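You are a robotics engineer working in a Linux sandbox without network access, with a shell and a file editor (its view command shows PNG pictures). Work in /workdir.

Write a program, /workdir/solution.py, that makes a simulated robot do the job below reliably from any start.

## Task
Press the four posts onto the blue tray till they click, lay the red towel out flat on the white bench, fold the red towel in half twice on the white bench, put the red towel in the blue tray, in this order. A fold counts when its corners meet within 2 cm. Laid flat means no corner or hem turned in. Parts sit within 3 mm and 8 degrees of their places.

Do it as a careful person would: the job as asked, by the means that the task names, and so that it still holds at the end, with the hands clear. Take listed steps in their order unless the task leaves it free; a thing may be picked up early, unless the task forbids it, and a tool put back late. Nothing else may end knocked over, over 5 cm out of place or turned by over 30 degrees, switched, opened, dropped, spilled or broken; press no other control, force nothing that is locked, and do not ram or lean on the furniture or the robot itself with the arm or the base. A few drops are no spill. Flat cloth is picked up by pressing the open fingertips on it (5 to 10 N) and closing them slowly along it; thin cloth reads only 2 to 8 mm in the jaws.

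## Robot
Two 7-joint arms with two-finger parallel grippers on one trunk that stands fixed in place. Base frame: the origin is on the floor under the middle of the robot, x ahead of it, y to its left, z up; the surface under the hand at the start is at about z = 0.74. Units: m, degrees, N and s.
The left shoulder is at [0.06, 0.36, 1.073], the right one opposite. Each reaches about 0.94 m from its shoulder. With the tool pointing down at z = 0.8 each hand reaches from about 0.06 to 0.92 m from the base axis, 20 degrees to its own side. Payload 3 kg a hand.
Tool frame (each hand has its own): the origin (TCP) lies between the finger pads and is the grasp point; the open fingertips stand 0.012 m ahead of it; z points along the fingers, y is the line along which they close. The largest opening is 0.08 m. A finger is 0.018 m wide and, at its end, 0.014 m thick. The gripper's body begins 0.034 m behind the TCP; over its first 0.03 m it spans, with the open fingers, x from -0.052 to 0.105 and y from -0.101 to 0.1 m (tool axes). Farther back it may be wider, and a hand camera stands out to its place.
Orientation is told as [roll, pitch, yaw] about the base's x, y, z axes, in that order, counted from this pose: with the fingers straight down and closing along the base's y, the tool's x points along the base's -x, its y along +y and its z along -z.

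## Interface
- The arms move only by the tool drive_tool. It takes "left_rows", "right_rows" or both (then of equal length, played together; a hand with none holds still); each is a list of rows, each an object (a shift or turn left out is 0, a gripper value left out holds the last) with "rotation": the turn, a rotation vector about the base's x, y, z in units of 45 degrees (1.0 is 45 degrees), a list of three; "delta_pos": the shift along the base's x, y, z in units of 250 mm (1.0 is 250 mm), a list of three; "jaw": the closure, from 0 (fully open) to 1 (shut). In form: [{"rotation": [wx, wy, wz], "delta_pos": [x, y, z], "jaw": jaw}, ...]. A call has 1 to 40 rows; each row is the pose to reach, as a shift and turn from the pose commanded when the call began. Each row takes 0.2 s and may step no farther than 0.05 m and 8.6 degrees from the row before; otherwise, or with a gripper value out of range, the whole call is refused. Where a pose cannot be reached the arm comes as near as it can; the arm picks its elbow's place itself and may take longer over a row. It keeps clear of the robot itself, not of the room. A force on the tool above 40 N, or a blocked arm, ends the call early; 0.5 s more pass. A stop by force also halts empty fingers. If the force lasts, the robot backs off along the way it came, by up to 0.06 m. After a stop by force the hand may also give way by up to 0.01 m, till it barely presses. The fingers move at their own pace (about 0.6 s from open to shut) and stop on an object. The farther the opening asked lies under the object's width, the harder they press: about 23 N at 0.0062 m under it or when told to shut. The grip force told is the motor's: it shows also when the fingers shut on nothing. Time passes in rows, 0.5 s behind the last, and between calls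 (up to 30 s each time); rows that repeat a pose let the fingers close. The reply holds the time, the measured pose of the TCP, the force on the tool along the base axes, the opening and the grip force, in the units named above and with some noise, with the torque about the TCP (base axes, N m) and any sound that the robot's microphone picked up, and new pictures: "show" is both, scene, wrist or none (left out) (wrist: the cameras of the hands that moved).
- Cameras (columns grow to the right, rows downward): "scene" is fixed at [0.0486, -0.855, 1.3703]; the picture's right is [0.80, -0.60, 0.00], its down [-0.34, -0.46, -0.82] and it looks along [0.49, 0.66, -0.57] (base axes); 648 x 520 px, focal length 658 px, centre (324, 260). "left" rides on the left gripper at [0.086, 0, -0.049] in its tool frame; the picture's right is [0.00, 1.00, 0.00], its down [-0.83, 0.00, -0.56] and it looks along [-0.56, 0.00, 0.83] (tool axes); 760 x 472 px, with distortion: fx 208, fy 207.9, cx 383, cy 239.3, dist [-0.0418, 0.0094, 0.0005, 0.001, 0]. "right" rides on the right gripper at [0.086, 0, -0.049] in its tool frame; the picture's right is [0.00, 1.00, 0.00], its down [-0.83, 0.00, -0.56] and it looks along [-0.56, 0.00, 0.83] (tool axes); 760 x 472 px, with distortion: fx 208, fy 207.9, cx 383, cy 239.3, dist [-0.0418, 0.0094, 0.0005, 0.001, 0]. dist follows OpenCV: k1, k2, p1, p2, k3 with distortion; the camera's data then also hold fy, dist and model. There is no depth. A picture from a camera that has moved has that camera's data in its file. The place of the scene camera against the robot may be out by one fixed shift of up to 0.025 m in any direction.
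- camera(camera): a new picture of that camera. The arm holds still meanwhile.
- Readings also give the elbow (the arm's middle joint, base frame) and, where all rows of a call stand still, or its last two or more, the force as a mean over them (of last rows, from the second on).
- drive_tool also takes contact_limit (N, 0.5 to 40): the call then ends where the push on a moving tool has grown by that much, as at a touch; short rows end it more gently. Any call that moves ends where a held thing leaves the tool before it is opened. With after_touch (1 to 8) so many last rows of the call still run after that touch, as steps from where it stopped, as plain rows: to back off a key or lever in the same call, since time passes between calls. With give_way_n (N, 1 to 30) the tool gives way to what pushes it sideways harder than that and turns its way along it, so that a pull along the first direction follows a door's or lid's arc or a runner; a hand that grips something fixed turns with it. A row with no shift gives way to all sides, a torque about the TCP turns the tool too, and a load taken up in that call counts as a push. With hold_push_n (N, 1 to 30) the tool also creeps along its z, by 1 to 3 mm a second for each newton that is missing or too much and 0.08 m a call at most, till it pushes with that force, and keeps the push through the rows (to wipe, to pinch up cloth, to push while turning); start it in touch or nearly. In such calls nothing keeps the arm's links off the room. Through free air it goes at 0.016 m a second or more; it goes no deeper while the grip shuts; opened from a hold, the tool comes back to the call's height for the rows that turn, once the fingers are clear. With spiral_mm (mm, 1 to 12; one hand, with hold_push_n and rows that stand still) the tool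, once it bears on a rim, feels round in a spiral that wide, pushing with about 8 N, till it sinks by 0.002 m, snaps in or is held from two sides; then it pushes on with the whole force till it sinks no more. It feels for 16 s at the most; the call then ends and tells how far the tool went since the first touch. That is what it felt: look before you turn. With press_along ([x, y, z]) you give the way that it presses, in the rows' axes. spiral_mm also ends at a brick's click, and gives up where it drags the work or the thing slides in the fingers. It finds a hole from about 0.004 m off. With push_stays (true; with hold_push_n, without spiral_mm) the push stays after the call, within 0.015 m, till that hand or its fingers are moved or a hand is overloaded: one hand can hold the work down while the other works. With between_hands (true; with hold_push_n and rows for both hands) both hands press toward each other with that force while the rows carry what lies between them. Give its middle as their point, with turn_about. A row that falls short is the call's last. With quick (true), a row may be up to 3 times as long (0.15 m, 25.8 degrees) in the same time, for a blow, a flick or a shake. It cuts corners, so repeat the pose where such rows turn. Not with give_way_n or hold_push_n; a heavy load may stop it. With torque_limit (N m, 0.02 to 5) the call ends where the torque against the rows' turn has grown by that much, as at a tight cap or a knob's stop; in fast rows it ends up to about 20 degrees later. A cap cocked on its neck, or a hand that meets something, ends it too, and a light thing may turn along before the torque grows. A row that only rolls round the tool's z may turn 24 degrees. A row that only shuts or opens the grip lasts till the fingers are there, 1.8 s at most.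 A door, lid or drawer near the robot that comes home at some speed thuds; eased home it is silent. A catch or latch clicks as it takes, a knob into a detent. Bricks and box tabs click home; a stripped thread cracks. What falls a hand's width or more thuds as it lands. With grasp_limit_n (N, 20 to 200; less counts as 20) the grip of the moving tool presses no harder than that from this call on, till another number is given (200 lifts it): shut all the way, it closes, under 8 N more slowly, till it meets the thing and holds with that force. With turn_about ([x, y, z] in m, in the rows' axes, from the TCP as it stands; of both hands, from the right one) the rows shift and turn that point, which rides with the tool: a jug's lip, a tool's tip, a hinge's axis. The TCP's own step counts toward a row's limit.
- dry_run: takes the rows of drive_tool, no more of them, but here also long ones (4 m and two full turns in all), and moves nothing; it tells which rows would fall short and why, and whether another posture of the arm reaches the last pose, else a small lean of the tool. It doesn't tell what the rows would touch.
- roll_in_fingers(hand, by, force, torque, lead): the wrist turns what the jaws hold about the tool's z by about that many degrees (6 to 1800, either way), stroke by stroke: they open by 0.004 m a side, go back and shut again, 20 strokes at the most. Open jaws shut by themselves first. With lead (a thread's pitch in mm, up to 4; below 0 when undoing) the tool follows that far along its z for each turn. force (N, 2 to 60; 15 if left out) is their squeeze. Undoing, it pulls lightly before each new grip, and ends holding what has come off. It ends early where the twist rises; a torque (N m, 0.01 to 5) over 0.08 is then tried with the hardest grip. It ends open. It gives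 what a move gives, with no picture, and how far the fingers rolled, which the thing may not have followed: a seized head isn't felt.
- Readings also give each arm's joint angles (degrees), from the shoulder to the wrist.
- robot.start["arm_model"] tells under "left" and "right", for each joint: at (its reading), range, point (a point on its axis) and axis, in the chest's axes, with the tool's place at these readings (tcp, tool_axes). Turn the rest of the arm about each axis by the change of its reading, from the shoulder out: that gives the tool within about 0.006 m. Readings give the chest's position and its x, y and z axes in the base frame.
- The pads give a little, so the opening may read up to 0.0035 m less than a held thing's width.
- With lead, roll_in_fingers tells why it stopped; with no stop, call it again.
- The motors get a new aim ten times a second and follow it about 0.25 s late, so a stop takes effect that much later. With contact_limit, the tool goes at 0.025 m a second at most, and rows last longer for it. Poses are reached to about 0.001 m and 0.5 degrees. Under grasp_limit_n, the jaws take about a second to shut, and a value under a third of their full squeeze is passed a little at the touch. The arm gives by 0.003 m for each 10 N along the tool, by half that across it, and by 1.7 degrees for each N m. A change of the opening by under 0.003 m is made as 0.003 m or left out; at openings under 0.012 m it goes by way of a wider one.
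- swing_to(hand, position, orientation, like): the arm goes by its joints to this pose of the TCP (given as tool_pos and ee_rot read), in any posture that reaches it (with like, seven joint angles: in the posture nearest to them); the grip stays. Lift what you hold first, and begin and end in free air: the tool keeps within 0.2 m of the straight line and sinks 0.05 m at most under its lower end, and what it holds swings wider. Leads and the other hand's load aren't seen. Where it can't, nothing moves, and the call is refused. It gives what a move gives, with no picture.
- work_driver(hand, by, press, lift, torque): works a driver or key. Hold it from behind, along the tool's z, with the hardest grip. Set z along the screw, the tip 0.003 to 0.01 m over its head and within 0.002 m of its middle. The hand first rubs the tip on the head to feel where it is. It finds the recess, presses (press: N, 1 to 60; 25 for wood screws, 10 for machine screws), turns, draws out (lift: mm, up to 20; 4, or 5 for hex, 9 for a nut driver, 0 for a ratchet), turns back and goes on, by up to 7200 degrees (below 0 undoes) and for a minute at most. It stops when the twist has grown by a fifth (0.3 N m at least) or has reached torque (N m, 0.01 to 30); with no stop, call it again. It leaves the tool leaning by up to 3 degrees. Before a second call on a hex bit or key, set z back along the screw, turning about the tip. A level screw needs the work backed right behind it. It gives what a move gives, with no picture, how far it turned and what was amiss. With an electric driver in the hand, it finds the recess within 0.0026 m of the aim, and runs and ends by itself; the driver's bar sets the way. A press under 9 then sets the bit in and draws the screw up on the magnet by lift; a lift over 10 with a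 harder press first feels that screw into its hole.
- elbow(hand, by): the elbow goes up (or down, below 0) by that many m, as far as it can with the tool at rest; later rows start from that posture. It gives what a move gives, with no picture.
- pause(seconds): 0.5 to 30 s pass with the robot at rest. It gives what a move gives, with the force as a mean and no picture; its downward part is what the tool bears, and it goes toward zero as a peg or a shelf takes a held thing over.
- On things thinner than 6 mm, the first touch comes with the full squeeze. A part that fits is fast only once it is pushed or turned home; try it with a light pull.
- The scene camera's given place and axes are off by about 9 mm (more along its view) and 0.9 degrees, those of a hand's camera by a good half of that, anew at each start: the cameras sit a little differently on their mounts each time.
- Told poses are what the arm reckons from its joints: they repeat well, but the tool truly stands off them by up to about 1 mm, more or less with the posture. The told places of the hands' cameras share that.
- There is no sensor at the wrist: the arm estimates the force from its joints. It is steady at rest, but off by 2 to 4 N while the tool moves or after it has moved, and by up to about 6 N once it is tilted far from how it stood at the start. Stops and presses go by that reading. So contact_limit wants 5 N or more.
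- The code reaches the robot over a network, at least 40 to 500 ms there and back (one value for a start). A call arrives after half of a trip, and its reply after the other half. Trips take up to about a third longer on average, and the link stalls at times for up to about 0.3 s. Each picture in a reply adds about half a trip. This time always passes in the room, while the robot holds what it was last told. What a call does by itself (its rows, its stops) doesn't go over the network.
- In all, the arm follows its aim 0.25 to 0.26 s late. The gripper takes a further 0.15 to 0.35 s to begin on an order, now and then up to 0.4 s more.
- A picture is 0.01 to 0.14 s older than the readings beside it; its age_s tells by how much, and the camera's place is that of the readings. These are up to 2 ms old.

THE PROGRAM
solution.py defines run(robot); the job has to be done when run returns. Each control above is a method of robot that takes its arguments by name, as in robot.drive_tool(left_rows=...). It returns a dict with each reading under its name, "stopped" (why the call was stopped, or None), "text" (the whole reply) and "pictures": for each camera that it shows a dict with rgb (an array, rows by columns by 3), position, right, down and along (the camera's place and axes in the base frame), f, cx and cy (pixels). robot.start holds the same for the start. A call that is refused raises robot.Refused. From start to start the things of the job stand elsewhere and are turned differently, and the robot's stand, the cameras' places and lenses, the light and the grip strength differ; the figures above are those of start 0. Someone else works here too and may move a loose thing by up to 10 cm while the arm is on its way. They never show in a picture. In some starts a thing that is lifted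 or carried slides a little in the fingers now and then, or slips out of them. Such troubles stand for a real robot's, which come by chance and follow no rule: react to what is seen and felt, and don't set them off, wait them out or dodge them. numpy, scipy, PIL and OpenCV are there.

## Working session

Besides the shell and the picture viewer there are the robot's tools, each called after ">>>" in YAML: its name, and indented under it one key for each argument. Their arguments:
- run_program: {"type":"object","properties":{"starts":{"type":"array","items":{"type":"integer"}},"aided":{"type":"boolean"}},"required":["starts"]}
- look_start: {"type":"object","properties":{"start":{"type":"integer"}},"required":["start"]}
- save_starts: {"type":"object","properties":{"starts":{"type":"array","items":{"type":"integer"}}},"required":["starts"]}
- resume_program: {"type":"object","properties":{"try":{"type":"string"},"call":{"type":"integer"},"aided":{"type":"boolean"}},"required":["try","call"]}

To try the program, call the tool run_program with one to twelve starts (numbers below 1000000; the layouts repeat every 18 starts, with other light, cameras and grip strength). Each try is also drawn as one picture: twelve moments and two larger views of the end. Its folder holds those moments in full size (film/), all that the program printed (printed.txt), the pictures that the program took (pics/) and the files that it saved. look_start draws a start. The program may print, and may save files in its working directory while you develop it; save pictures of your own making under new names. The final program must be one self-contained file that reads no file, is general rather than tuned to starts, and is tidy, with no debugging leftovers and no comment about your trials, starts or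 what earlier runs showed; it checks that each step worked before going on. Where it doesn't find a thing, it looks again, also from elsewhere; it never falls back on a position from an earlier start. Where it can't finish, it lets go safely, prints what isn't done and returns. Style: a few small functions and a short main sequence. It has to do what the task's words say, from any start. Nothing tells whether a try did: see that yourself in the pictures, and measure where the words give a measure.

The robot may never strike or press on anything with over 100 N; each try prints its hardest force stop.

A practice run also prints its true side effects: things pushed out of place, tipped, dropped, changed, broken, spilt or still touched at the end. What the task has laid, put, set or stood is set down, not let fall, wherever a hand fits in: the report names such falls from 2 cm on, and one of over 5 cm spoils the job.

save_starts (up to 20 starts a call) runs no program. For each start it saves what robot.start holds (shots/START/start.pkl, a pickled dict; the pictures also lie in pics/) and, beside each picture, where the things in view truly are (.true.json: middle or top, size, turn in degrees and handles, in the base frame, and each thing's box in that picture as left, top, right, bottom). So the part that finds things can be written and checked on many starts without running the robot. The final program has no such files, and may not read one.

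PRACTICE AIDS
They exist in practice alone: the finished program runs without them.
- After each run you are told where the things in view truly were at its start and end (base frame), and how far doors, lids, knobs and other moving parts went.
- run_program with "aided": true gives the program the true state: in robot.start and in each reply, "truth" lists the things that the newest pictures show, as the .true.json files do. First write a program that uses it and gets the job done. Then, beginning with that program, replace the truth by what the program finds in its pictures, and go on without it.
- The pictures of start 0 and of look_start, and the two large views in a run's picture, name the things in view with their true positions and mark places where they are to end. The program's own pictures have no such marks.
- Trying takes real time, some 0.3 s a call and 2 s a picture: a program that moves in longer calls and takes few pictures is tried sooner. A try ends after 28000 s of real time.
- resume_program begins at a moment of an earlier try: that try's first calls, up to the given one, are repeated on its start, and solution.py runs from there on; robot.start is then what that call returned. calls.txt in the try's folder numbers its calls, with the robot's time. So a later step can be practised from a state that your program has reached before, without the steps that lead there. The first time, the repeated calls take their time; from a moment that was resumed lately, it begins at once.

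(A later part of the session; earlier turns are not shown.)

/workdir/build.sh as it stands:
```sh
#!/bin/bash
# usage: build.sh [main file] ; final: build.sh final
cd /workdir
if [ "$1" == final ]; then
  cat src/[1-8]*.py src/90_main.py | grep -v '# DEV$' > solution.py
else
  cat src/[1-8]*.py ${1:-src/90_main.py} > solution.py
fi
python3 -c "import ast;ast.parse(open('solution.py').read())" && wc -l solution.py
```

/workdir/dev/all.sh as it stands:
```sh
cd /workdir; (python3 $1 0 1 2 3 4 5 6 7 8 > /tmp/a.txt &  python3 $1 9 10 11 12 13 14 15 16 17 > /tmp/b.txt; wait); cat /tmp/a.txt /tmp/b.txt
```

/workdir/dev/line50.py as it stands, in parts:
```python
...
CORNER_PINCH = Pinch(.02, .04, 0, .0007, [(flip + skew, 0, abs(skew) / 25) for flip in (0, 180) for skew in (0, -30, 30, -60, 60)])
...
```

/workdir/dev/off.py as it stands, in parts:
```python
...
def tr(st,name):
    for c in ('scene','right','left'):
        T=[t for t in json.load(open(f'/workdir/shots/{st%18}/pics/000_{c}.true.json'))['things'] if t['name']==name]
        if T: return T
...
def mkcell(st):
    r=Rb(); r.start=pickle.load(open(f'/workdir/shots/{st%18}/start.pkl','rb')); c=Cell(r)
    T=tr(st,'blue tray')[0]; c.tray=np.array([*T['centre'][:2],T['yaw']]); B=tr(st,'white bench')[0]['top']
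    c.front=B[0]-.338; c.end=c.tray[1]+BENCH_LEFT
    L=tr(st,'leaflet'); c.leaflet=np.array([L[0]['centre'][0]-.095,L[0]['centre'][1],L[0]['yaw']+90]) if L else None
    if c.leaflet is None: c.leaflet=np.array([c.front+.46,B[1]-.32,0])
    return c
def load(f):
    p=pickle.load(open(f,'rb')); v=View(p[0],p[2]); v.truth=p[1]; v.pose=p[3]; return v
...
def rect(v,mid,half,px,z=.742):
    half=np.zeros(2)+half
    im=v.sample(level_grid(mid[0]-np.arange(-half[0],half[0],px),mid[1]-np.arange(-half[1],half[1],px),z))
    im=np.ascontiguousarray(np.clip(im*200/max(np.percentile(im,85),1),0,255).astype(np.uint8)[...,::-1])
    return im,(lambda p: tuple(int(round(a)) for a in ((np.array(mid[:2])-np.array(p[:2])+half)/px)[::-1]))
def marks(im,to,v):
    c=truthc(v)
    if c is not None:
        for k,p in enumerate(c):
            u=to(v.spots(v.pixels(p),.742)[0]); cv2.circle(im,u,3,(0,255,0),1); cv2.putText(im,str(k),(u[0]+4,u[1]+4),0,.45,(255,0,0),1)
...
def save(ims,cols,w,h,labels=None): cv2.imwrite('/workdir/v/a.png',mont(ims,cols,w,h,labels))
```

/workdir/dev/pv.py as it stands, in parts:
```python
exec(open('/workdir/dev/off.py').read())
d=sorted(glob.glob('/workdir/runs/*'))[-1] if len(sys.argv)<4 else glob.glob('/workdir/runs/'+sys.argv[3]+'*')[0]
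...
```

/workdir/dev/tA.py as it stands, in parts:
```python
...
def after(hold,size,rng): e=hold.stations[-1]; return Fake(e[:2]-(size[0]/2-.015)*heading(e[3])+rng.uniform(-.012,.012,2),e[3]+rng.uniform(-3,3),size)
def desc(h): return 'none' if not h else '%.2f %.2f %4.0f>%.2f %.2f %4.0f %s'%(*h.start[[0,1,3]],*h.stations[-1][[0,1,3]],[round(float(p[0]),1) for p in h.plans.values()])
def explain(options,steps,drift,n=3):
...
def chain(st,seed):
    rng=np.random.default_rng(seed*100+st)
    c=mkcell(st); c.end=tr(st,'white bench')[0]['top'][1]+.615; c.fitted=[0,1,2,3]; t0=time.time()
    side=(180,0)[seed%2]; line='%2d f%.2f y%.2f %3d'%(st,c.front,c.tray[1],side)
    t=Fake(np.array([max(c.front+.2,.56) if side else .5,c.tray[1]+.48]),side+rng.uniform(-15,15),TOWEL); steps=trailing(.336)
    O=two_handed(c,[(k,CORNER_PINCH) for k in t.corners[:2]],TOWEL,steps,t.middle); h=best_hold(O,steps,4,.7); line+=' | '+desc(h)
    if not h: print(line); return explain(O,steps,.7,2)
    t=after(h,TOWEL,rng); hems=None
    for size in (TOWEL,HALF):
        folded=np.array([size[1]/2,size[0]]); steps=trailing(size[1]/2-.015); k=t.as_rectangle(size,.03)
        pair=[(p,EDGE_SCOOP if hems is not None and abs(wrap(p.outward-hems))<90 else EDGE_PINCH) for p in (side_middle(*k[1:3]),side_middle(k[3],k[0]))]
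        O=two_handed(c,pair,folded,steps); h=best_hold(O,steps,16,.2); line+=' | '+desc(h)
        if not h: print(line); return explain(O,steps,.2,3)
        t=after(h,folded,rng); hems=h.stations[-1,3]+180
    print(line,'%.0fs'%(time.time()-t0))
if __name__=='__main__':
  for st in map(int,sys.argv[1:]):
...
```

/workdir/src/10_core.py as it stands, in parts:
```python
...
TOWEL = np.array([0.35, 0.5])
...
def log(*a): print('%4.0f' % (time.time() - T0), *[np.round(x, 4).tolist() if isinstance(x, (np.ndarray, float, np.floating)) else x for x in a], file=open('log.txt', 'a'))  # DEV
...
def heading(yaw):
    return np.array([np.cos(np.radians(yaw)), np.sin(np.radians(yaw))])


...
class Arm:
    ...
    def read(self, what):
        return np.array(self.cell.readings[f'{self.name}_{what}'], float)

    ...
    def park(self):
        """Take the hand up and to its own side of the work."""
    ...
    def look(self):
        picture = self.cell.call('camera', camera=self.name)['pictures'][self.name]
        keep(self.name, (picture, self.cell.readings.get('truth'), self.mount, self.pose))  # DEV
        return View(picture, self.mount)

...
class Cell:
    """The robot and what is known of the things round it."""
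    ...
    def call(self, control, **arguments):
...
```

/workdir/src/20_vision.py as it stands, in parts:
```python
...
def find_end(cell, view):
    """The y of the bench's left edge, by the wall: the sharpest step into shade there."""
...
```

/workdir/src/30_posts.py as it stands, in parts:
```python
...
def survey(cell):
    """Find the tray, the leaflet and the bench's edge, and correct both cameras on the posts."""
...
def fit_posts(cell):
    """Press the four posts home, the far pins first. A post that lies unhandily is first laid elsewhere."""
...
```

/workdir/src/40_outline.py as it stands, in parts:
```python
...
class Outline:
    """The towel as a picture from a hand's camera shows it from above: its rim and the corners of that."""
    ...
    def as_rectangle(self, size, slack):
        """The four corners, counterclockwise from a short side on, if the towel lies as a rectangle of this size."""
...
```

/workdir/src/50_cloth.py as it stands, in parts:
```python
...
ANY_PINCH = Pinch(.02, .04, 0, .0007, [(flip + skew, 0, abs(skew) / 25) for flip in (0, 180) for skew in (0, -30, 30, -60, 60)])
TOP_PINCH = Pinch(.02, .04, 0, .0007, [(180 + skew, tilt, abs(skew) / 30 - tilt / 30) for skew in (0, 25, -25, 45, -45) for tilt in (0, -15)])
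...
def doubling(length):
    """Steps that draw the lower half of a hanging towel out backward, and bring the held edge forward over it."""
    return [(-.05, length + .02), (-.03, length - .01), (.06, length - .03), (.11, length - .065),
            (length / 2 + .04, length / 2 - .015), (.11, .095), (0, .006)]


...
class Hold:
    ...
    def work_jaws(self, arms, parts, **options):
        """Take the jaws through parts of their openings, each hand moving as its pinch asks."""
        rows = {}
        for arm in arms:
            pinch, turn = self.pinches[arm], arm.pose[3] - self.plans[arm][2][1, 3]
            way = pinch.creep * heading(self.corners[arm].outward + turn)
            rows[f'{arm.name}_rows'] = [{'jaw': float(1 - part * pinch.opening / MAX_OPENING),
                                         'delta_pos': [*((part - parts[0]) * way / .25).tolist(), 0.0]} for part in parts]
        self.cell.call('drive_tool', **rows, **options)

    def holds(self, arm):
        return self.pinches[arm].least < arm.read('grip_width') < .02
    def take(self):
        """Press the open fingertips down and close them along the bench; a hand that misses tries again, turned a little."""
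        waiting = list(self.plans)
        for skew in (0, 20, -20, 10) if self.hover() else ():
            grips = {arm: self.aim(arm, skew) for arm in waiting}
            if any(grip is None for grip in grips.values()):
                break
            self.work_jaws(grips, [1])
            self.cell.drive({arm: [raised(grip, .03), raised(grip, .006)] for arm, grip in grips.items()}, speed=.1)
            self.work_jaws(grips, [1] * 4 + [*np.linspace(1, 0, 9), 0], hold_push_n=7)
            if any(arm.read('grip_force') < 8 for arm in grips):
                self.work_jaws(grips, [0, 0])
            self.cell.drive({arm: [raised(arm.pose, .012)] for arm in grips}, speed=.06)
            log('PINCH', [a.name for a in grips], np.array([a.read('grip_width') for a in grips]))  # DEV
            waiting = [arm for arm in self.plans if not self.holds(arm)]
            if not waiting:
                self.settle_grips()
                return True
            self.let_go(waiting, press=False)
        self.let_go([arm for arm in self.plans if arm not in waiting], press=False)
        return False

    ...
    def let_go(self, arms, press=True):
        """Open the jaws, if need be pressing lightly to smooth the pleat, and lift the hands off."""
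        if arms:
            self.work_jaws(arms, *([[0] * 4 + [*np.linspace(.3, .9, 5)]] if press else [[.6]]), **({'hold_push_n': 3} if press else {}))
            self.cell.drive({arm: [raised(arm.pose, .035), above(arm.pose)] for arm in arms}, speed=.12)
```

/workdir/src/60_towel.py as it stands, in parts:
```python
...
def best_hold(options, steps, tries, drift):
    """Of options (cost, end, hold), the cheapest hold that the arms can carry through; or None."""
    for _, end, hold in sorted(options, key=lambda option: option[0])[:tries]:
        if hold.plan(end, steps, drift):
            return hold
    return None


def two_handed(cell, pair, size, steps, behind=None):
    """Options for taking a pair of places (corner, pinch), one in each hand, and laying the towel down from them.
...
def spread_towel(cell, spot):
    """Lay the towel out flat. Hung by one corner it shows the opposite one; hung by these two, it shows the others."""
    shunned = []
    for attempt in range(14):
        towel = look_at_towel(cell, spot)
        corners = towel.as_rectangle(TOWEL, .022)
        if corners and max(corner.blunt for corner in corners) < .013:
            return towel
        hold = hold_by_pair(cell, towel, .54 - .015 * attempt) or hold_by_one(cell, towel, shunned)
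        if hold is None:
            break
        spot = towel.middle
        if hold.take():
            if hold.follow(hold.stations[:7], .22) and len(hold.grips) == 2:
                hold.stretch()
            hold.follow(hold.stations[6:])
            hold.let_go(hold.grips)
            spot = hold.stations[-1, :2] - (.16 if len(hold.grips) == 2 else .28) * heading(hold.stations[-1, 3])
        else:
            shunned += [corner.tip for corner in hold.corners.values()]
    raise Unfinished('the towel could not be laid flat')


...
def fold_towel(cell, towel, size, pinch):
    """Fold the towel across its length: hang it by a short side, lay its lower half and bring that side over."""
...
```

View /workdir/v/a.png

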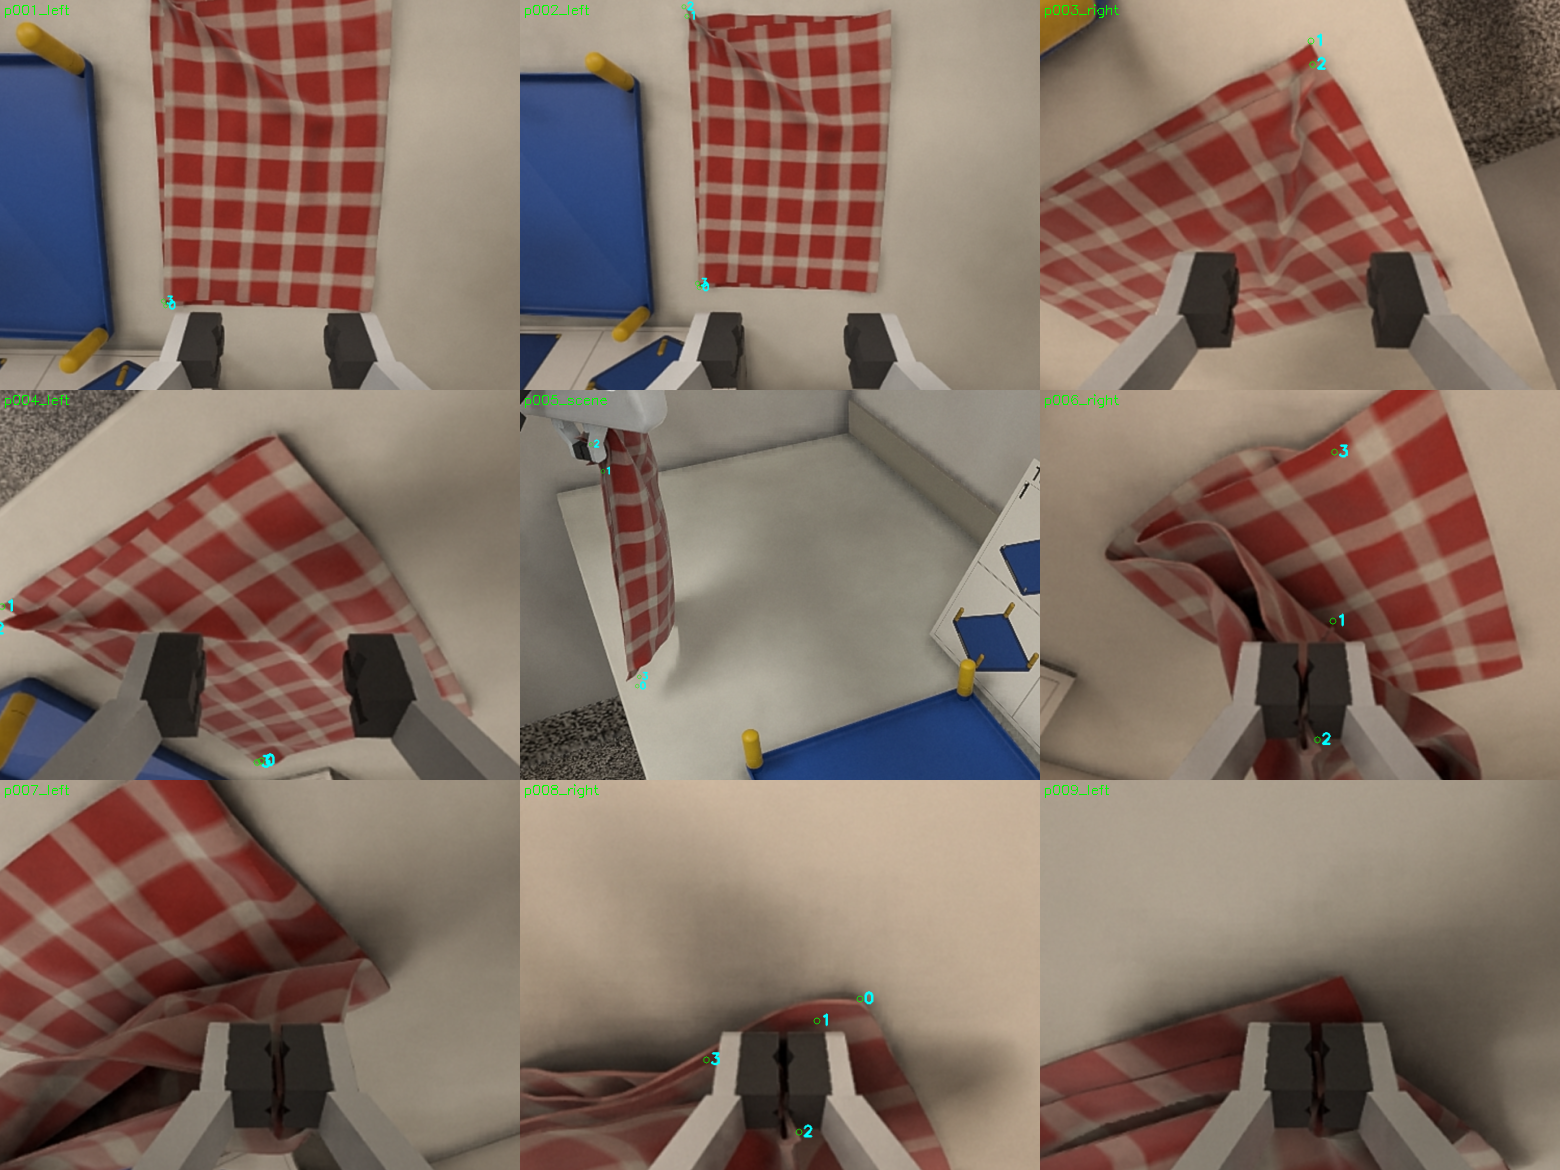

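```bash
cd /workdir; python3 - <<'E'
s=open('src/50_cloth.py').read()
s=s.replace('''            self.work_jaws(grips, [1] * 4 + [*np.linspace(1, 0, 9), 0], hold_push_n=7)
            if any(arm.read('grip_force') < 8 for arm in grips):
                self.work_jaws(grips, [0, 0])
''','''            self.shut(grips)
''')
s=s.replace('''        self.cell.call('drive_tool', **rows, **options)

    def holds''','''        return self.cell.call('drive_tool', **rows, **options)

    def shut(self, arms):
        """Press the fingertips down and close them slowly, going on where a snag stops them."""
        parts = [1] * 4 + [*np.linspace(1, 0, 9), 0]
        for push in (7, 4, 3):
            if not self.work_jaws(arms, parts, hold_push_n=push)['stopped']:
                break
            parts = [*np.linspace(max(arm.read('grip_width') / self.pinches[arm].opening for arm in arms), 0, 8), 0]
        if any(arm.read('grip_force') < 8 for arm in arms):
            self.work_jaws(arms, [0, 0])

    def holds''')
s=s.replace("[[0] * 4 + [*np.linspace(.3, .9, 5)]] if press else [[.6]]), **({'hold_push_n': 3}","[[0] * 4 + [*np.linspace(.3, 1.1, 6)]] if press else [[.6]]), **({'hold_push_n': 4}")
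open('src/50_cloth.py','w').write(s)
s=open('dev/tA.py').read()
a=s.index("    O=two_handed(c,[(k,CORNER_PINCH)"); b=s.index("    print(line,'%.0fs'")
s=s[:a]+'''    O=two_handed(c,[(k,ANY_PINCH) for k in t.corners[:2]],TOWEL,steps,t.middle); h=best_hold(O,steps,4,.7); line+=' | '+desc(h)
    if not h: print(line); return explain(O,steps,.7,2)
    t=after(h,TOWEL,rng)
    for size in (TOWEL,):
        folded=np.array([size[1]/2,size[0]]); steps=doubling(size[1]-.014); k=t.as_rectangle(size,.03)
        O=[o for pair in (k[:2],k[2:]) for o in two_handed(c,[(q,TOP_PINCH) for q in pair],folded,steps,t.middle)]; h=best_hold(O,steps,16,.7); line+=' | '+desc(h)
        if not h: print(line); return explain(O,steps,.7,3)
        t=after(h,folded,rng)
'''+s[b:]
open('dev/tA.py','w').write(s)
E
time bash dev/all.sh dev/tA.py
```

```text
 0 f0.25 y-0.42 180 | none
 0 f0.25 y-0.42   0 | 0.66 0.09   10>0.70 0.11  -15 [1.9, 0.7] | 0.48 -0.08  252>0.44 0.18  165 [0.3, 1.3] 2s
 1 f0.35 y-0.23 180 | 0.40 0.25  180>0.40 0.23  180 [0.6, 3.6] | 0.58 -0.02  273>0.45 0.23  165 [2.3, 2.4] 2s
 1 f0.35 y-0.23   0 | 0.66 0.29   13>0.73 0.27    0 [0.3, 0.8] | 0.57 0.04  271>0.45 0.23  165 [2.1, 1.4] 2s
 2 f0.25 y0.02 180 | 0.40 0.52  173>0.30 0.46  180 [0.6, 0.6] | 0.45 0.24  -92>0.58 0.36  -45 [3.7, 1.8] 2s
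 2 f0.25 y0.02   0 | 0.66 0.48  -10>0.64 0.49    0 [3.7, 0.0] | 0.47 0.27  -91>0.58 0.36  -45 [3.8, 1.8] 2s
 3 f0.25 y-0.28 180 | 0.40 0.23  168>0.37 0.29  165 [0.1, 1.7] | 0.45 0.03 -105>0.59 0.15  -30 [0.1, 2.5] 3s
 3 f0.25 y-0.28   0 | 0.66 0.18   -6>0.69 0.24  -15 [1.4, 0.0] | 0.48 0.04 -103>0.59 0.15  -30 [0.8, 2.8] 3s
 4 f0.30 y-0.19 180 | none
 4 f0.30 y-0.19   0 | 0.66 0.32   10>0.69 0.34    0 [0.3, 1.1] | 0.52 0.09  -92>0.64 0.22  -30 [0.9, 1.4] 3s
 5 f0.25 y-0.27 180 | none
 5 f0.25 y-0.27   0 | 0.66 0.22    4>0.69 0.24  -15 [1.6, 0.0] | 0.49 0.04  255>0.44 0.19  165 [1.6, 3.2] 2s
 6 f0.30 y-0.25 180 | none
 6 f0.30 y-0.25   0 | 0.66 0.27   14>0.74 0.27  -15 [0.0, 0.0] | 0.51 0.07 -105>0.64 0.19  -30 [0.7, 2.2] 4s
 7 f0.46 y-0.24 180 | 0.49 0.23  184>0.50 0.21  180 [2.0, 1.5] | 0.66 -0.02  268>0.51 0.14  180 [2.2, 2.3] 2s
 7 f0.46 y-0.24   0 | 0.66 0.25    4>0.82 0.21    0 [1.6, 0.0] | 0.67 -0.02  271>0.51 0.14  180 [2.9, 2.7] 2s
 8 f0.35 y-0.27 180 | 0.40 0.23  175>0.47 0.27  165 [0.1, 3.2] | 0.58 -0.00  257>0.45 0.19  165 [1.3, 0.8] 3s
 8 f0.35 y-0.27   0 | 0.66 0.24   11>0.73 0.22    0 [0.0, 1.5] | 0.57 -0.03  269>0.45 0.19  165 [1.7, 1.3] 2s
 9 f0.30 y-0.43 180 | none
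 9 f0.30 y-0.43   0 | 0.66 0.06    1>0.74 0.12  -15 [0.0, 0.0] | 0.53 -0.06  254>0.43 0.12  165 [0.2, 0.9] 3s
10 f0.40 y-0.33 180 | none
10 f0.40 y-0.33   0 | 0.66 0.19   13>0.78 0.21    0 [0.5, 0.4] | 0.63 -0.03  270>0.47 0.16  180 [2.6, 1.1] 2s
11 f0.40 y-0.30 180 | 0.45 0.21  169>0.45 0.18  180 [0.5, 1.3] | 0.60 -0.05  267>0.47 0.14  180 [1.6, 1.3] 2s
11 f0.40 y-0.30   0 | 0.66 0.15  -10>0.78 0.21    0 [2.6, 0.4] | 0.62 -0.02  271>0.47 0.14  180 [1.8, 3.4] 2s
12 f0.35 y-0.22 180 | 0.40 0.28  173>0.40 0.25  180 [0.0, 2.6] | 0.56 0.00  -92>0.67 0.17  -15 [1.5, 2.2] 3s
12 f0.35 y-0.22   0 | 0.66 0.22  -12>0.73 0.28    0 [0.4, 0.8] | 0.57 0.05  267>0.43 0.19  180 [1.8, 5.2] 3s
13 f0.25 y-0.34 180 | none
13 f0.25 y-0.34   0 | 0.66 0.11  -13>0.69 0.21  -15 [0.0, 0.1] | 0.47 0.01  256>0.44 0.20  165 [1.0, 3.0] 2s
14 f0.40 y-0.31 180 | none
14 f0.40 y-0.31   0 | 0.66 0.19    7>0.77 0.18    0 [2.0, 0.7] | 0.61 -0.06  271>0.47 0.13  180 [1.7, 3.5] 2s
15 f0.40 y-0.36 180 | 0.44 0.11  186>0.45 0.17  180 [0.1, 2.6] | 0.61 -0.07  267>0.47 0.13  180 [1.8, 1.3] 2s
15 f0.40 y-0.36   0 | 0.66 0.14    6>0.77 0.19    0 [1.3, 0.7] | 0.62 -0.05  272>0.47 0.13  180 [2.6, 1.3] 2s
16 f0.35 y-0.36 180 | none
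16 f0.35 y-0.36   0 | 0.66 0.09  -10>0.73 0.20    0 [1.1, 1.6] | 0.60 -0.03  273>0.47 0.18  165 [2.2, 1.0] 2s
17 f0.30 y-0.33 180 | none
17 f0.30 y-0.33   0 | 0.66 0.18   11>0.74 0.13  -15 [0.0, 0.2] | 0.51 -0.05  254>0.43 0.12  165 [0.1, 0.9] 2s
real	0m42.815s
user	1m18.254s
sys	0m1.415s
```

```bash
cd /workdir; cat > dev/m1.py <<'E'
def experiment(robot):
    cell = Cell(robot)
    survey(cell)
    fit_posts(cell); log('STAGE posts done', cell.readings['time_s'])
    spot = cell.heap.data.mean(0) if cell.heap else np.array([cell.front + .27, cell.tray[1] + .45])
    cell.heap, cell.loose = None, []
    cell.left.park()
    cell.end = find_end(cell, cell.left.look())
    towel = spread_towel(cell, spot); log('STAGE flat', cell.readings['time_s'])
    towel = fold_towel(cell, towel, TOWEL, TOP_PINCH); log('STAGE fold1', bool(towel), cell.readings['time_s'])
E
sed -i 's/for attempt in range(14):/for attempt in range(9):/' src/60_towel.py
cat dev/x_base.py dev/m1.py > /tmp/m.py; ./build.sh /tmp/m.py
```

```text
1307 solution.py
```

>>> run_program:
  starts: [0,3,4,5,6,7,8,12,13,14,15,17]
  aided: true

```text
start 0: the program ran to its end; ended at 729 s after 303 calls; force stops 13, the hardest at 40 N; side effects: none; picture: runs/046_start0/film.png
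truly, at the start (base frame, m): blue tray middle [0.511, -0.421, 0.755], turned -81.0 degrees; yellow post middle [0.457, -0.068, 0.75], turned -92.0 degrees; yellow post middle [0.501, -0.177, 0.75], turned 47.0 degrees; yellow post middle [0.424, -0.186, 0.75], turned 113.0 degrees; yellow post middle [0.339, -0.104, 0.75], turned 32.0 degrees; red towel middle [0.508, 0.036, 0.758], its own corners [[0.378, -0.022, 0.741], [0.45, 0.011, 0.741], [0.53, -0.005, 0.776], [0.538, 0.159, 0.741]], 22% lying open; white bench top [0.593, 0.02, 0.74], turned 90.0 degrees; towel tray top [0.511, -0.421, 0.745], turned -81.0 degrees; leaflet middle [0.819, -0.322, 0.873], turned -88.0 degrees
truly, at the end (base frame, m): blue tray middle [0.514, -0.419, 0.755], turned -81.0 degrees; yellow post middle [0.648, -0.282, 0.784], turned 109.0 degrees; yellow post middle [0.684, -0.507, 0.784], turned 131.0 degrees; yellow post middle [0.344, -0.331, 0.784], turned 68.0 degrees; yellow post middle [0.38, -0.556, 0.784], turned 63.0 degrees; red towel middle [0.535, 0.255, 0.743], its own corners [[0.223, 0.339, 0.749], [0.43, 0.072, 0.759], [0.848, 0.36, 0.747], [0.637, 0.125, 0.741]], 60% lying open; white bench top [0.593, 0.02, 0.74], turned 90.0 degrees; towel tray top [0.514, -0.419, 0.745], turned -81.0 degrees
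FAILED

start 3: the program ran to its end; ended at 579 s after 262 calls; force stops 0; side effects: none; picture: runs/046_start3/film.png
truly, at the start (base frame, m): blue tray middle [0.475, -0.282, 0.755], turned 102.0 degrees; yellow post middle [0.449, -0.039, 0.75], turned 166.0 degrees; yellow post middle [0.527, -0.072, 0.75], turned -77.0 degrees; yellow post middle [0.613, -0.063, 0.75], turned -57.0 degrees; yellow post middle [0.508, 0.057, 0.75], turned 66.0 degrees; red towel middle [0.588, 0.222, 0.758], its own corners [[0.455, 0.183, 0.741], [0.529, 0.211, 0.742], [0.582, 0.196, 0.796], [0.636, 0.387, 0.741]], 24% lying open; white bench top [0.593, 0.17, 0.74], turned 90.0 degrees; towel tray top [0.475, -0.282, 0.745], turned 102.0 degrees; leaflet middle [0.783, -0.176, 0.873], turned -89.0 degrees
truly, at the end (base frame, m): blue tray middle [0.472, -0.289, 0.755], turned 100.0 degrees; yellow post middle [0.603, -0.149, 0.784], turned 159.0 degrees; yellow post middle [0.644, -0.373, 0.784], turned 129.0 degrees; yellow post middle [0.3, -0.205, 0.784], turned 100.0 degrees; yellow post middle [0.341, -0.429, 0.784], turned 46.0 degrees; red towel middle [0.527, 0.187, 0.742], its own corners [[0.459, 0.384, 0.756], [0.386, 0.055, 0.753], [0.363, 0.045, 0.741], [0.452, 0.388, 0.749]], 50% lying open; white bench top [0.593, 0.17, 0.74], turned 90.0 degrees; towel tray top [0.472, -0.289, 0.745], turned 100.0 degrees; leaflet middle [0.783, -0.176, 0.873], turned -89.0 degrees; red flush cap middle [0.395, -0.62, 0.748], turned -90.0 degrees; blue jet middle [0.465, -0.63, 0.749], turned -90.0 degrees; blue jet middle [0.525, -0.63, 0.749], turned -90.0 degrees

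start 4: the program ran to its end; ended at 584 s after 225 calls; force stops 0; side effects: none; picture: runs/046_start4/film.png
truly, at the start (base frame, m): blue tray middle [0.602, -0.193, 0.755], turned 177.0 degrees; yellow post middle [0.418, -0.226, 0.75], turned -15.0 degrees; yellow post middle [0.594, 0.144, 0.75], turned 41.0 degrees; yellow post middle [0.37, -0.047, 0.75], turned -108.0 degrees; yellow post middle [0.403, -0.162, 0.75], turned -67.0 degrees; red towel middle [0.597, 0.276, 0.759], its own corners [[0.472, 0.2, 0.741], [0.563, 0.257, 0.741], [0.611, 0.254, 0.785], [0.595, 0.44, 0.741]], 24% lying open; white bench top [0.643, 0.22, 0.74], turned 90.0 degrees; towel tray top [0.602, -0.193, 0.745], turned 177.0 degrees; leaflet middle [0.873, -0.108, 0.873], turned -91.0 degrees
truly, at the end (base frame, m): blue tray middle [0.604, -0.191, 0.755], turned 177.0 degrees; yellow post middle [0.725, -0.042, 0.784], turned 129.0 degrees; yellow post middle [0.483, -0.34, 0.784], turned 80.0 degrees; yellow post middle [0.497, -0.032, 0.784], turned 91.0 degrees; yellow post middle [0.711, -0.35, 0.784], turned 118.0 degrees; red towel middle [0.525, 0.256, 0.743], its own corners [[0.371, 0.122, 0.743], [0.461, 0.443, 0.744], [0.45, 0.462, 0.744], [0.363, 0.118, 0.741]], 50% lying open; white bench top [0.643, 0.22, 0.74], turned 90.0 degrees; towel tray top [0.604, -0.191, 0.745], turned 177.0 degrees; red flush cap middle [0.445, -0.57, 0.748], turned -90.0 degrees

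start 5: the program ran to its end; ended at 769 s after 283 calls; force stops 0; side effects: none; picture: runs/046_start5/film.png
truly, at the start (base frame, m): blue tray middle [0.454, -0.268, 0.755], turned 75.0 degrees; yellow post middle [0.294, -0.047, 0.75], turned -87.0 degrees; yellow post middle [0.441, 0.065, 0.75], turned 165.0 degrees; yellow post middle [0.35, -0.025, 0.75], turned 113.0 degrees; yellow post middle [0.556, -0.015, 0.75], turned -32.0 degrees; red towel middle [0.464, 0.183, 0.762], its own corners [[0.369, 0.116, 0.741], [0.396, 0.18, 0.741], [0.481, 0.158, 0.79], [0.476, 0.283, 0.741]], 20% lying open; white bench top [0.593, 0.17, 0.74], turned 90.0 degrees; towel tray top [0.454, -0.268, 0.745], turned 75.0 degrees; leaflet middle [0.812, -0.201, 0.873], turned -89.0 degrees
truly, at the end (base frame, m): blue tray middle [0.455, -0.266, 0.755], turned 75.0 degrees; yellow post middle [0.337, -0.115, 0.784], turned 120.0 degrees; yellow post middle [0.634, -0.197, 0.784], turned -109.0 degrees; yellow post middle [0.276, -0.335, 0.784], turned 15.0 degrees; yellow post middle [0.573, -0.417, 0.784], turned 108.0 degrees; red towel middle [0.548, 0.274, 0.742], its own corners [[0.33, 0.053, 0.747], [0.645, 0.021, 0.751], [0.776, 0.486, 0.749], [0.462, 0.516, 0.745]], 93% lying open; white bench top [0.593, 0.17, 0.74], turned 90.0 degrees; towel tray top [0.455, -0.266, 0.745], turned 75.0 degrees; leaflet middle [0.812, -0.201, 0.873], turned -89.0 degrees
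FAILED

start 6: the program ran to its end; ended at 605 s after 268 calls; force stops 9, the hardest at 40 N; side effects: none; picture: runs/046_start6/film.png
truly, at the start (base frame, m): blue tray middle [0.546, -0.253, 0.755], turned 153.0 degrees; yellow post middle [0.686, 0.164, 0.75], turned -24.0 degrees; yellow post middle [0.634, 0.05, 0.75], turned -37.0 degrees; yellow post middle [0.404, 0.163, 0.75], turned -96.0 degrees; yellow post middle [0.508, 0.098, 0.75], turned 49.0 degrees; red towel middle [0.549, 0.25, 0.762], its own corners [[0.43, 0.191, 0.758], [0.498, 0.239, 0.743], [0.566, 0.245, 0.806], [0.544, 0.366, 0.741]], 20% lying open; white bench top [0.643, 0.22, 0.74], turned 90.0 degrees; towel tray top [0.546, -0.253, 0.745], turned 153.0 degrees; leaflet middle [0.862, -0.126, 0.873], turned -93.0 degrees
truly, at the end (base frame, m): blue tray middle [0.546, -0.251, 0.755], turned 153.0 degrees; yellow post middle [0.375, -0.337, 0.784], turned 87.0 degrees; yellow post middle [0.513, -0.062, 0.784], turned 139.0 degrees; yellow post middle [0.717, -0.165, 0.784], turned -132.0 degrees; yellow post middle [0.578, -0.44, 0.784], turned 106.0 degrees; red towel middle [0.55, 0.196, 0.743], its own corners [[0.47, 0.387, 0.749], [0.403, 0.053, 0.745], [0.38, 0.062, 0.741], [0.466, 0.402, 0.741]], 51% lying open; white bench top [0.643, 0.22, 0.74], turned 90.0 degrees; towel tray top [0.546, -0.251, 0.745], turned 153.0 degrees; red flush cap middle [0.445, -0.57, 0.748], turned -90.0 degrees; blue jet middle [0.515, -0.58, 0.749], turned -90.0 degrees; blue jet middle [0.575, -0.58, 0.749], turned -90.0 degrees

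start 7: the program ran to its end; ended at 620 s after 226 calls; force stops 0; side effects: none; picture: runs/046_start7/film.png
truly, at the start (base frame, m): blue tray middle [0.714, -0.243, 0.755], turned -88.0 degrees; yellow post middle [0.682, -0.047, 0.75], turned -106.0 degrees; yellow post middle [0.745, 0.084, 0.75], turned -158.0 degrees; yellow post middle [0.592, -0.014, 0.75], turned 162.0 degrees; yellow post middle [0.584, -0.075, 0.75], turned -32.0 degrees; red towel middle [0.757, 0.221, 0.762], its own corners [[0.61, 0.165, 0.741], [0.713, 0.2, 0.741], [0.78, 0.204, 0.788], [0.797, 0.387, 0.741]], 25% lying open; white bench top [0.793, 0.17, 0.74], turned 90.0 degrees; towel tray top [0.714, -0.243, 0.745], turned -88.0 degrees
truly, at the end (base frame, m): blue tray middle [0.715, -0.241, 0.755], turned -88.0 degrees; yellow post middle [0.556, -0.134, 0.784], turned 140.0 degrees; yellow post middle [0.566, -0.362, 0.784], turned 119.0 degrees; yellow post middle [0.873, -0.349, 0.784], turned -131.0 degrees; yellow post middle [0.864, -0.121, 0.784], turned 159.0 degrees; red towel middle [0.61, 0.28, 0.748], its own corners [[0.569, 0.399, 0.741], [0.656, 0.558, 0.755], [0.605, 0.215, 0.741], [0.614, -0.02, 0.741]], 57% lying open; white bench top [0.793, 0.17, 0.74], turned 90.0 degrees; towel tray top [0.715, -0.241, 0.745], turned -88.0 degrees
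FAILED

start 8: the program ran to its end; ended at 592 s after 257 calls; force stops 13, the hardest at 40 N; side effects: none; picture: runs/046_start8/film.png
truly, at the start (base frame, m): blue tray middle [0.63, -0.268, 0.755], turned -87.0 degrees; yellow post middle [0.567, -0.056, 0.75], turned -40.0 degrees; yellow post middle [0.452, 0.025, 0.75], turned 173.0 degrees; yellow post middle [0.64, -0.088, 0.75], turned -175.0 degrees; yellow post middle [0.62, 0.029, 0.75], turned 61.0 degrees; red towel middle [0.635, 0.197, 0.762], its own corners [[0.561, 0.083, 0.741], [0.584, 0.184, 0.741], [0.635, 0.203, 0.806], [0.564, 0.303, 0.741]], 20% lying open; white bench top [0.693, 0.17, 0.74], turned 90.0 degrees; towel tray top [0.63, -0.268, 0.745], turned -87.0 degrees; leaflet middle [0.919, -0.168, 0.873], turned -91.0 degrees
truly, at the end (base frame, m): blue tray middle [0.632, -0.269, 0.755], turned -87.0 degrees; yellow post middle [0.485, -0.391, 0.784], turned 33.0 degrees; yellow post middle [0.78, -0.146, 0.784], turned -129.0 degrees; yellow post middle [0.792, -0.374, 0.784], turned -95.0 degrees; yellow post middle [0.472, -0.163, 0.784], turned 112.0 degrees; red towel middle [0.536, 0.278, 0.745], its own corners [[0.743, 0.343, 0.741], [0.505, 0.56, 0.745], [0.684, 0.109, 0.749], [0.388, 0.013, 0.754]], 58% lying open; white bench top [0.693, 0.17, 0.74], turned 90.0 degrees; towel tray top [0.632, -0.269, 0.745], turned -87.0 degrees
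FAILED

start 12: the program ran to its end; ended at 653 s after 257 calls; force stops 1, the hardest at 40 N; side effects: none; picture: runs/046_start12/film.png
truly, at the start (base frame, m): blue tray middle [0.601, -0.223, 0.755], turned 99.0 degrees; yellow post middle [0.628, 0.1, 0.75], turned -159.0 degrees; yellow post middle [0.579, 0.046, 0.75], turned -14.0 degrees; yellow post middle [0.712, 0.062, 0.75], turned -7.0 degrees; yellow post middle [0.546, -0.012, 0.75], turned 1.0 degrees; red towel middle [0.591, 0.232, 0.76], its own corners [[0.498, 0.132, 0.741], [0.557, 0.194, 0.742], [0.589, 0.224, 0.79], [0.543, 0.314, 0.741]], 20% lying open; white bench top [0.693, 0.17, 0.74], turned 90.0 degrees; towel tray top [0.601, -0.223, 0.745], turned 99.0 degrees; leaflet middle [0.898, -0.166, 0.873], turned -89.0 degrees
truly, at the end (base frame, m): blue tray middle [0.602, -0.221, 0.755], turned 99.0 degrees; yellow post middle [0.433, -0.131, 0.784], turned 100.0 degrees; yellow post middle [0.772, -0.31, 0.784], turned 143.0 degrees; yellow post middle [0.467, -0.356, 0.784], turned 71.0 degrees; yellow post middle [0.738, -0.085, 0.784], turned 139.0 degrees; red towel middle [0.576, 0.275, 0.742], its own corners [[0.748, 0.528, 0.75], [0.403, 0.525, 0.741], [0.414, 0.012, 0.745], [0.744, 0.053, 0.741]], 96% lying open; white bench top [0.693, 0.17, 0.74], turned 90.0 degrees; towel tray top [0.602, -0.221, 0.745], turned 99.0 degrees; leaflet middle [0.898, -0.166, 0.873], turned -89.0 degrees
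FAILED

start 13: the program ran to its end; ended at 580 s after 221 calls; force stops 0; side effects: none; picture: runs/046_start13/film.png
truly, at the start (base frame, m): blue tray middle [0.495, -0.339, 0.755], turned -114.0 degrees; yellow post middle [0.541, 0.03, 0.75], turned -85.0 degrees; yellow post middle [0.409, 0.038, 0.75], turned 142.0 degrees; yellow post middle [0.565, -0.059, 0.75], turned -46.0 degrees; yellow post middle [0.31, -0.073, 0.75], turned -167.0 degrees; red towel middle [0.483, 0.178, 0.759], its own corners [[0.405, 0.075, 0.747], [0.455, 0.13, 0.741], [0.505, 0.208, 0.798], [0.448, 0.3, 0.742]], 21% lying open; white bench top [0.593, 0.12, 0.74], turned 90.0 degrees; towel tray top [0.495, -0.339, 0.745], turned -114.0 degrees; leaflet middle [0.819, -0.189, 0.873], turned -88.0 degrees
truly, at the end (base frame, m): blue tray middle [0.497, -0.338, 0.755], turned -114.0 degrees; yellow post middle [0.592, -0.504, 0.784], turned 100.0 degrees; yellow post middle [0.31, -0.38, 0.784], turned 24.0 degrees; yellow post middle [0.684, -0.296, 0.784], turned 141.0 degrees; yellow post middle [0.402, -0.171, 0.784], turned 98.0 degrees; red towel middle [0.587, 0.16, 0.743], its own corners [[0.525, 0.364, 0.742], [0.421, 0.033, 0.746], [0.415, 0.041, 0.749], [0.535, 0.361, 0.746]], 50% lying open; white bench top [0.593, 0.12, 0.74], turned 90.0 degrees; towel tray top [0.497, -0.338, 0.745], turned -114.0 degrees; red flush cap middle [0.395, -0.67, 0.748], turned -90.0 degrees; blue jet middle [0.465, -0.68, 0.749], turned -90.0 degrees; blue jet middle [0.525, -0.68, 0.749], turned -90.0 degrees

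start 14: the program ran to its end; ended at 586 s after 251 calls; force stops 0; side effects: none; picture: runs/046_start14/film.png
truly, at the start (base frame, m): blue tray middle [0.639, -0.307, 0.755], turned -2.0 degrees; yellow post middle [0.732, -0.09, 0.75], turned 133.0 degrees; yellow post middle [0.466, -0.156, 0.75], turned -123.0 degrees; yellow post middle [0.731, 0.003, 0.75], turned 119.0 degrees; yellow post middle [0.612, 0.017, 0.75], turned 11.0 degrees; red towel middle [0.686, 0.2, 0.761], its own corners [[0.57, 0.097, 0.741], [0.658, 0.143, 0.741], [0.711, 0.193, 0.792], [0.666, 0.348, 0.741]], 23% lying open; white bench top [0.743, 0.12, 0.74], turned 90.0 degrees; towel tray top [0.639, -0.307, 0.745], turned -2.0 degrees; leaflet middle [0.899, -0.174, 0.873], turned -89.0 degrees
truly, at the end (base frame, m): blue tray middle [0.642, -0.307, 0.755], turned -2.0 degrees; yellow post middle [0.751, -0.464, 0.784], turned -128.0 degrees; yellow post middle [0.523, -0.457, 0.784], turned 121.0 degrees; yellow post middle [0.532, -0.15, 0.784], turned -71.0 degrees; yellow post middle [0.76, -0.156, 0.784], turned 141.0 degrees; red towel middle [0.563, 0.11, 0.743], its own corners [[0.672, -0.043, 0.748], [0.672, 0.271, 0.749], [0.682, 0.294, 0.744], [0.692, -0.061, 0.741]], 51% lying open; white bench top [0.743, 0.12, 0.74], turned 90.0 degrees; towel tray top [0.642, -0.307, 0.745], turned -2.0 degrees; leaflet middle [0.91, -0.176, 0.873], turned -91.0 degrees

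start 15: the program ran to its end; ended at 310 s after 165 calls; force stops 0; side effects: none; picture: runs/046_start15/film.png
truly, at the start (base frame, m): blue tray middle [0.61, -0.356, 0.755], turned 126.0 degrees; yellow post middle [0.647, -0.015, 0.75], turned 168.0 degrees; yellow post middle [0.62, -0.107, 0.75], turned 69.0 degrees; yellow post middle [0.489, 0.045, 0.75], turned 163.0 degrees; yellow post middle [0.504, -0.032, 0.75], turned -2.0 degrees; red towel middle [0.679, 0.172, 0.761], its own corners [[0.543, 0.147, 0.741], [0.618, 0.147, 0.743], [0.682, 0.129, 0.796], [0.697, 0.338, 0.741]], 23% lying open; white bench top [0.743, 0.12, 0.74], turned 90.0 degrees; towel tray top [0.61, -0.356, 0.745], turned 126.0 degrees; leaflet middle [0.959, -0.183, 0.873], turned -86.0 degrees
truly, at the end (base frame, m): blue tray middle [0.613, -0.357, 0.755], turned 126.0 degrees; yellow post middle [0.556, -0.54, 0.784], turned -61.0 degrees; yellow post middle [0.421, -0.356, 0.784], turned 89.0 degrees; yellow post middle [0.669, -0.174, 0.784], turned -109.0 degrees; yellow post middle [0.804, -0.358, 0.784], turned 111.0 degrees; red towel middle [0.535, 0.185, 0.754], its own corners [[0.584, -0.047, 0.741], [0.543, 0.072, 0.744], [0.612, 0.396, 0.75], [0.505, 0.305, 0.741]], 27% lying open; white bench top [0.743, 0.12, 0.74], turned 90.0 degrees; towel tray top [0.613, -0.357, 0.745], turned 126.0 degrees; leaflet middle [0.959, -0.183, 0.873], turned -86.0 degrees
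FAILED

start 17: the program ran to its end; ended at 537 s after 221 calls; force stops 6, the hardest at 40 N; side effects: none; picture: runs/046_start17/film.png
truly, at the start (base frame, m): blue tray middle [0.525, -0.329, 0.755], turned -99.0 degrees; yellow post middle [0.552, -0.054, 0.75], turned 24.0 degrees; yellow post middle [0.387, 0.091, 0.75], turned -174.0 degrees; yellow post middle [0.415, -0.041, 0.75], turned -151.0 degrees; yellow post middle [0.512, -0.117, 0.75], turned 5.0 degrees; red towel middle [0.622, 0.195, 0.76], its own corners [[0.515, 0.097, 0.741], [0.583, 0.152, 0.741], [0.638, 0.227, 0.779], [0.589, 0.356, 0.741]], 24% lying open; white bench top [0.643, 0.12, 0.74], turned 90.0 degrees; towel tray top [0.525, -0.329, 0.745], turned -99.0 degrees; leaflet middle [0.877, -0.241, 0.873], turned -89.0 degrees; blue jet middle [0.575, -0.68, 0.749], turned -90.0 degrees
truly, at the end (base frame, m): blue tray middle [0.527, -0.328, 0.755], turned -99.0 degrees; yellow post middle [0.393, -0.191, 0.784], turned 47.0 degrees; yellow post middle [0.661, -0.465, 0.784], turned -101.0 degrees; yellow post middle [0.357, -0.416, 0.784], turned 61.0 degrees; yellow post middle [0.697, -0.24, 0.784], turned 100.0 degrees; red towel middle [0.57, 0.127, 0.742], its own corners [[0.507, 0.322, 0.748], [0.423, -0.005, 0.743], [0.401, -0.005, 0.741], [0.5, 0.332, 0.745]], 50% lying open; white bench top [0.643, 0.12, 0.74], turned 90.0 degrees; towel tray top [0.527, -0.328, 0.745], turned -99.0 degrees; red flush cap middle [0.445, -0.67, 0.748], turned -90.0 degrees; blue jet middle [0.515, -0.68, 0.749], turned -90.0 degrees
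```

```bash
cd /workdir; for d in $(ls -d runs/* | tail -12); do echo $d; grep -E "STAGE|Error|Unfinished" $d/log.txt | cut -c1-150; done
```

```text
runs/046_start0
 382 STAGE posts done 168.9
    towel = spread_towel(cell, spot); log('STAGE flat', cell.readings['time_s'])
    raise Unfinished('the towel could not be laid flat')
<run_path>.Unfinished: the towel could not be laid flat
runs/046_start12
 338 STAGE posts done 161.3
    towel = spread_towel(cell, spot); log('STAGE flat', cell.readings['time_s'])
    raise Unfinished('the towel could not be laid flat')
<run_path>.Unfinished: the towel could not be laid flat
runs/046_start13
 502 STAGE posts done 213.1
2342 STAGE flat 491.1
2798 STAGE fold1 True 579.1
runs/046_start14
 423 STAGE posts done 174.1
2665 STAGE flat 527.9
2894 STAGE fold1 True 585.4
runs/046_start15
 328 STAGE posts done 153.9
    towel = spread_towel(cell, spot); log('STAGE flat', cell.readings['time_s'])
    raise Unfinished('the towel could not be laid flat')
<run_path>.Unfinished: the towel could not be laid flat
runs/046_start17
 378 STAGE posts done 177.3
2070 STAGE flat 464.4
2490 STAGE fold1 True 536.0
runs/046_start3
 619 STAGE posts done 272.7
1920 STAGE flat 504.8
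2346 STAGE fold1 True 578.4
runs/046_start4
 376 STAGE posts done 185.1
2186 STAGE flat 531.3
2460 STAGE fold1 True 583.1
runs/046_start5
 462 STAGE posts done 199.2
    towel = spread_towel(cell, spot); log('STAGE flat', cell.readings['time_s'])
    raise Unfinished('the towel could not be laid flat')
<run_path>.Unfinished: the towel could not be laid flat
runs/046_start6
 414 STAGE posts done 176.4
2763 STAGE flat 554.8
2930 STAGE fold1 True 604.9
runs/046_start7
 374 STAGE posts done 160.1
    towel = spread_towel(cell, spot); log('STAGE flat', cell.readings['time_s'])
    raise Unfinished('the towel could not be laid flat')
<run_path>.Unfinished: the towel could not be laid flat
runs/046_start8
 388 STAGE posts done 167.6
    towel = spread_towel(cell, spot); log('STAGE flat', cell.readings['time_s'])
    raise Unfinished('the towel could not be laid flat')
<run_path>.Unfinished: the towel could not be laid flat
```

```bash
cd /workdir; cat > dev/seq.py <<'E'
# overview pictures of the spreading, one row per run
exec(open('/workdir/dev/off.py').read())
import re
def seq(run):
    L=open(run+'/log.txt').read().split('\n'); out=[]; last=None; on=False
    for l in L:
        if 'STAGE posts' in l: on=True
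        m=re.search(r'kept (\d+) (\w+)',l)
        if m: last='%s/p%03d_%s.pkl'%(run,int(m[1]),m[2])
        if on and 'TOWEL seen' in l: out.append([last,None,[]])
        if out and 'HOLD' in l and 'None' not in l: out[-1][1]=l
        if out and ('PINCH' in l or 'SPAN' in l or 'stopped in' in l or 'TAKE' in l): out[-1][2].append(l)
        if out and 'SPOTS' in l: out[-1].append(eval(l.split('SPOTS')[1]))
    return out
if __name__=='__main__':
  ims=[];labs=[]; N=int(sys.argv[1])
  for run in sys.argv[2:]:
    st=int(run.split('start')[1]); c=mkcell(st); c.end=tr(st,'white bench')[0]['top'][1]+.615
    S=seq(run)[:N]
    for f,h,p,*sp in S:
        v=load(f); o=Outline(c,v); im,to=rect(v,[c.front+.29,c.tray[1]+.5],[.36,.42],.002); marks(im,to,v)
        for k in o.corners: cv2.putText(im,'%.1f'%k.merit,to(k.tip+.035*heading(k.outward)),0,.4,(0,0,0),1)
        lab=f.split('/')[-2][4:]+' '+f.split('/')[-1][1:4]
        if h:
            a=re.findall(r'\[[^\]]*\]',h); s=eval(a[1]); e=eval(a[2]); lab+=' '+''.join(n[0] for n in eval(a[0]))
            cv2.arrowedLine(im,to(np.array(s[:2])),to(np.array(s[:2])+.05*heading(s[3])),(255,0,255),2); cv2.arrowedLine(im,to(np.array(e[:2])),to(np.array(e[:2])+.05*heading(e[3])),(255,200,0),1)
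        for q in (sp[0] if sp else []): cv2.circle(im,to(np.array(q)),7,(255,0,255),1)
        lab+=' '+' '.join(('P' if 'PINCH' in q else 'S'+q.split()[-1][1:5] if 'SPAN' in q else '!') for q in p)
        ims.append(im); labs.append(lab)
    cols=5 if N>5 else N
    for k in range(-len(S)%cols): ims.append(np.zeros_like(im)); labs.append('')
  save(ims,cols,380,326,labs)
E
python3 dev/seq.py 10 runs/046_start0 runs/046_start5
```

```text
(no output)
```

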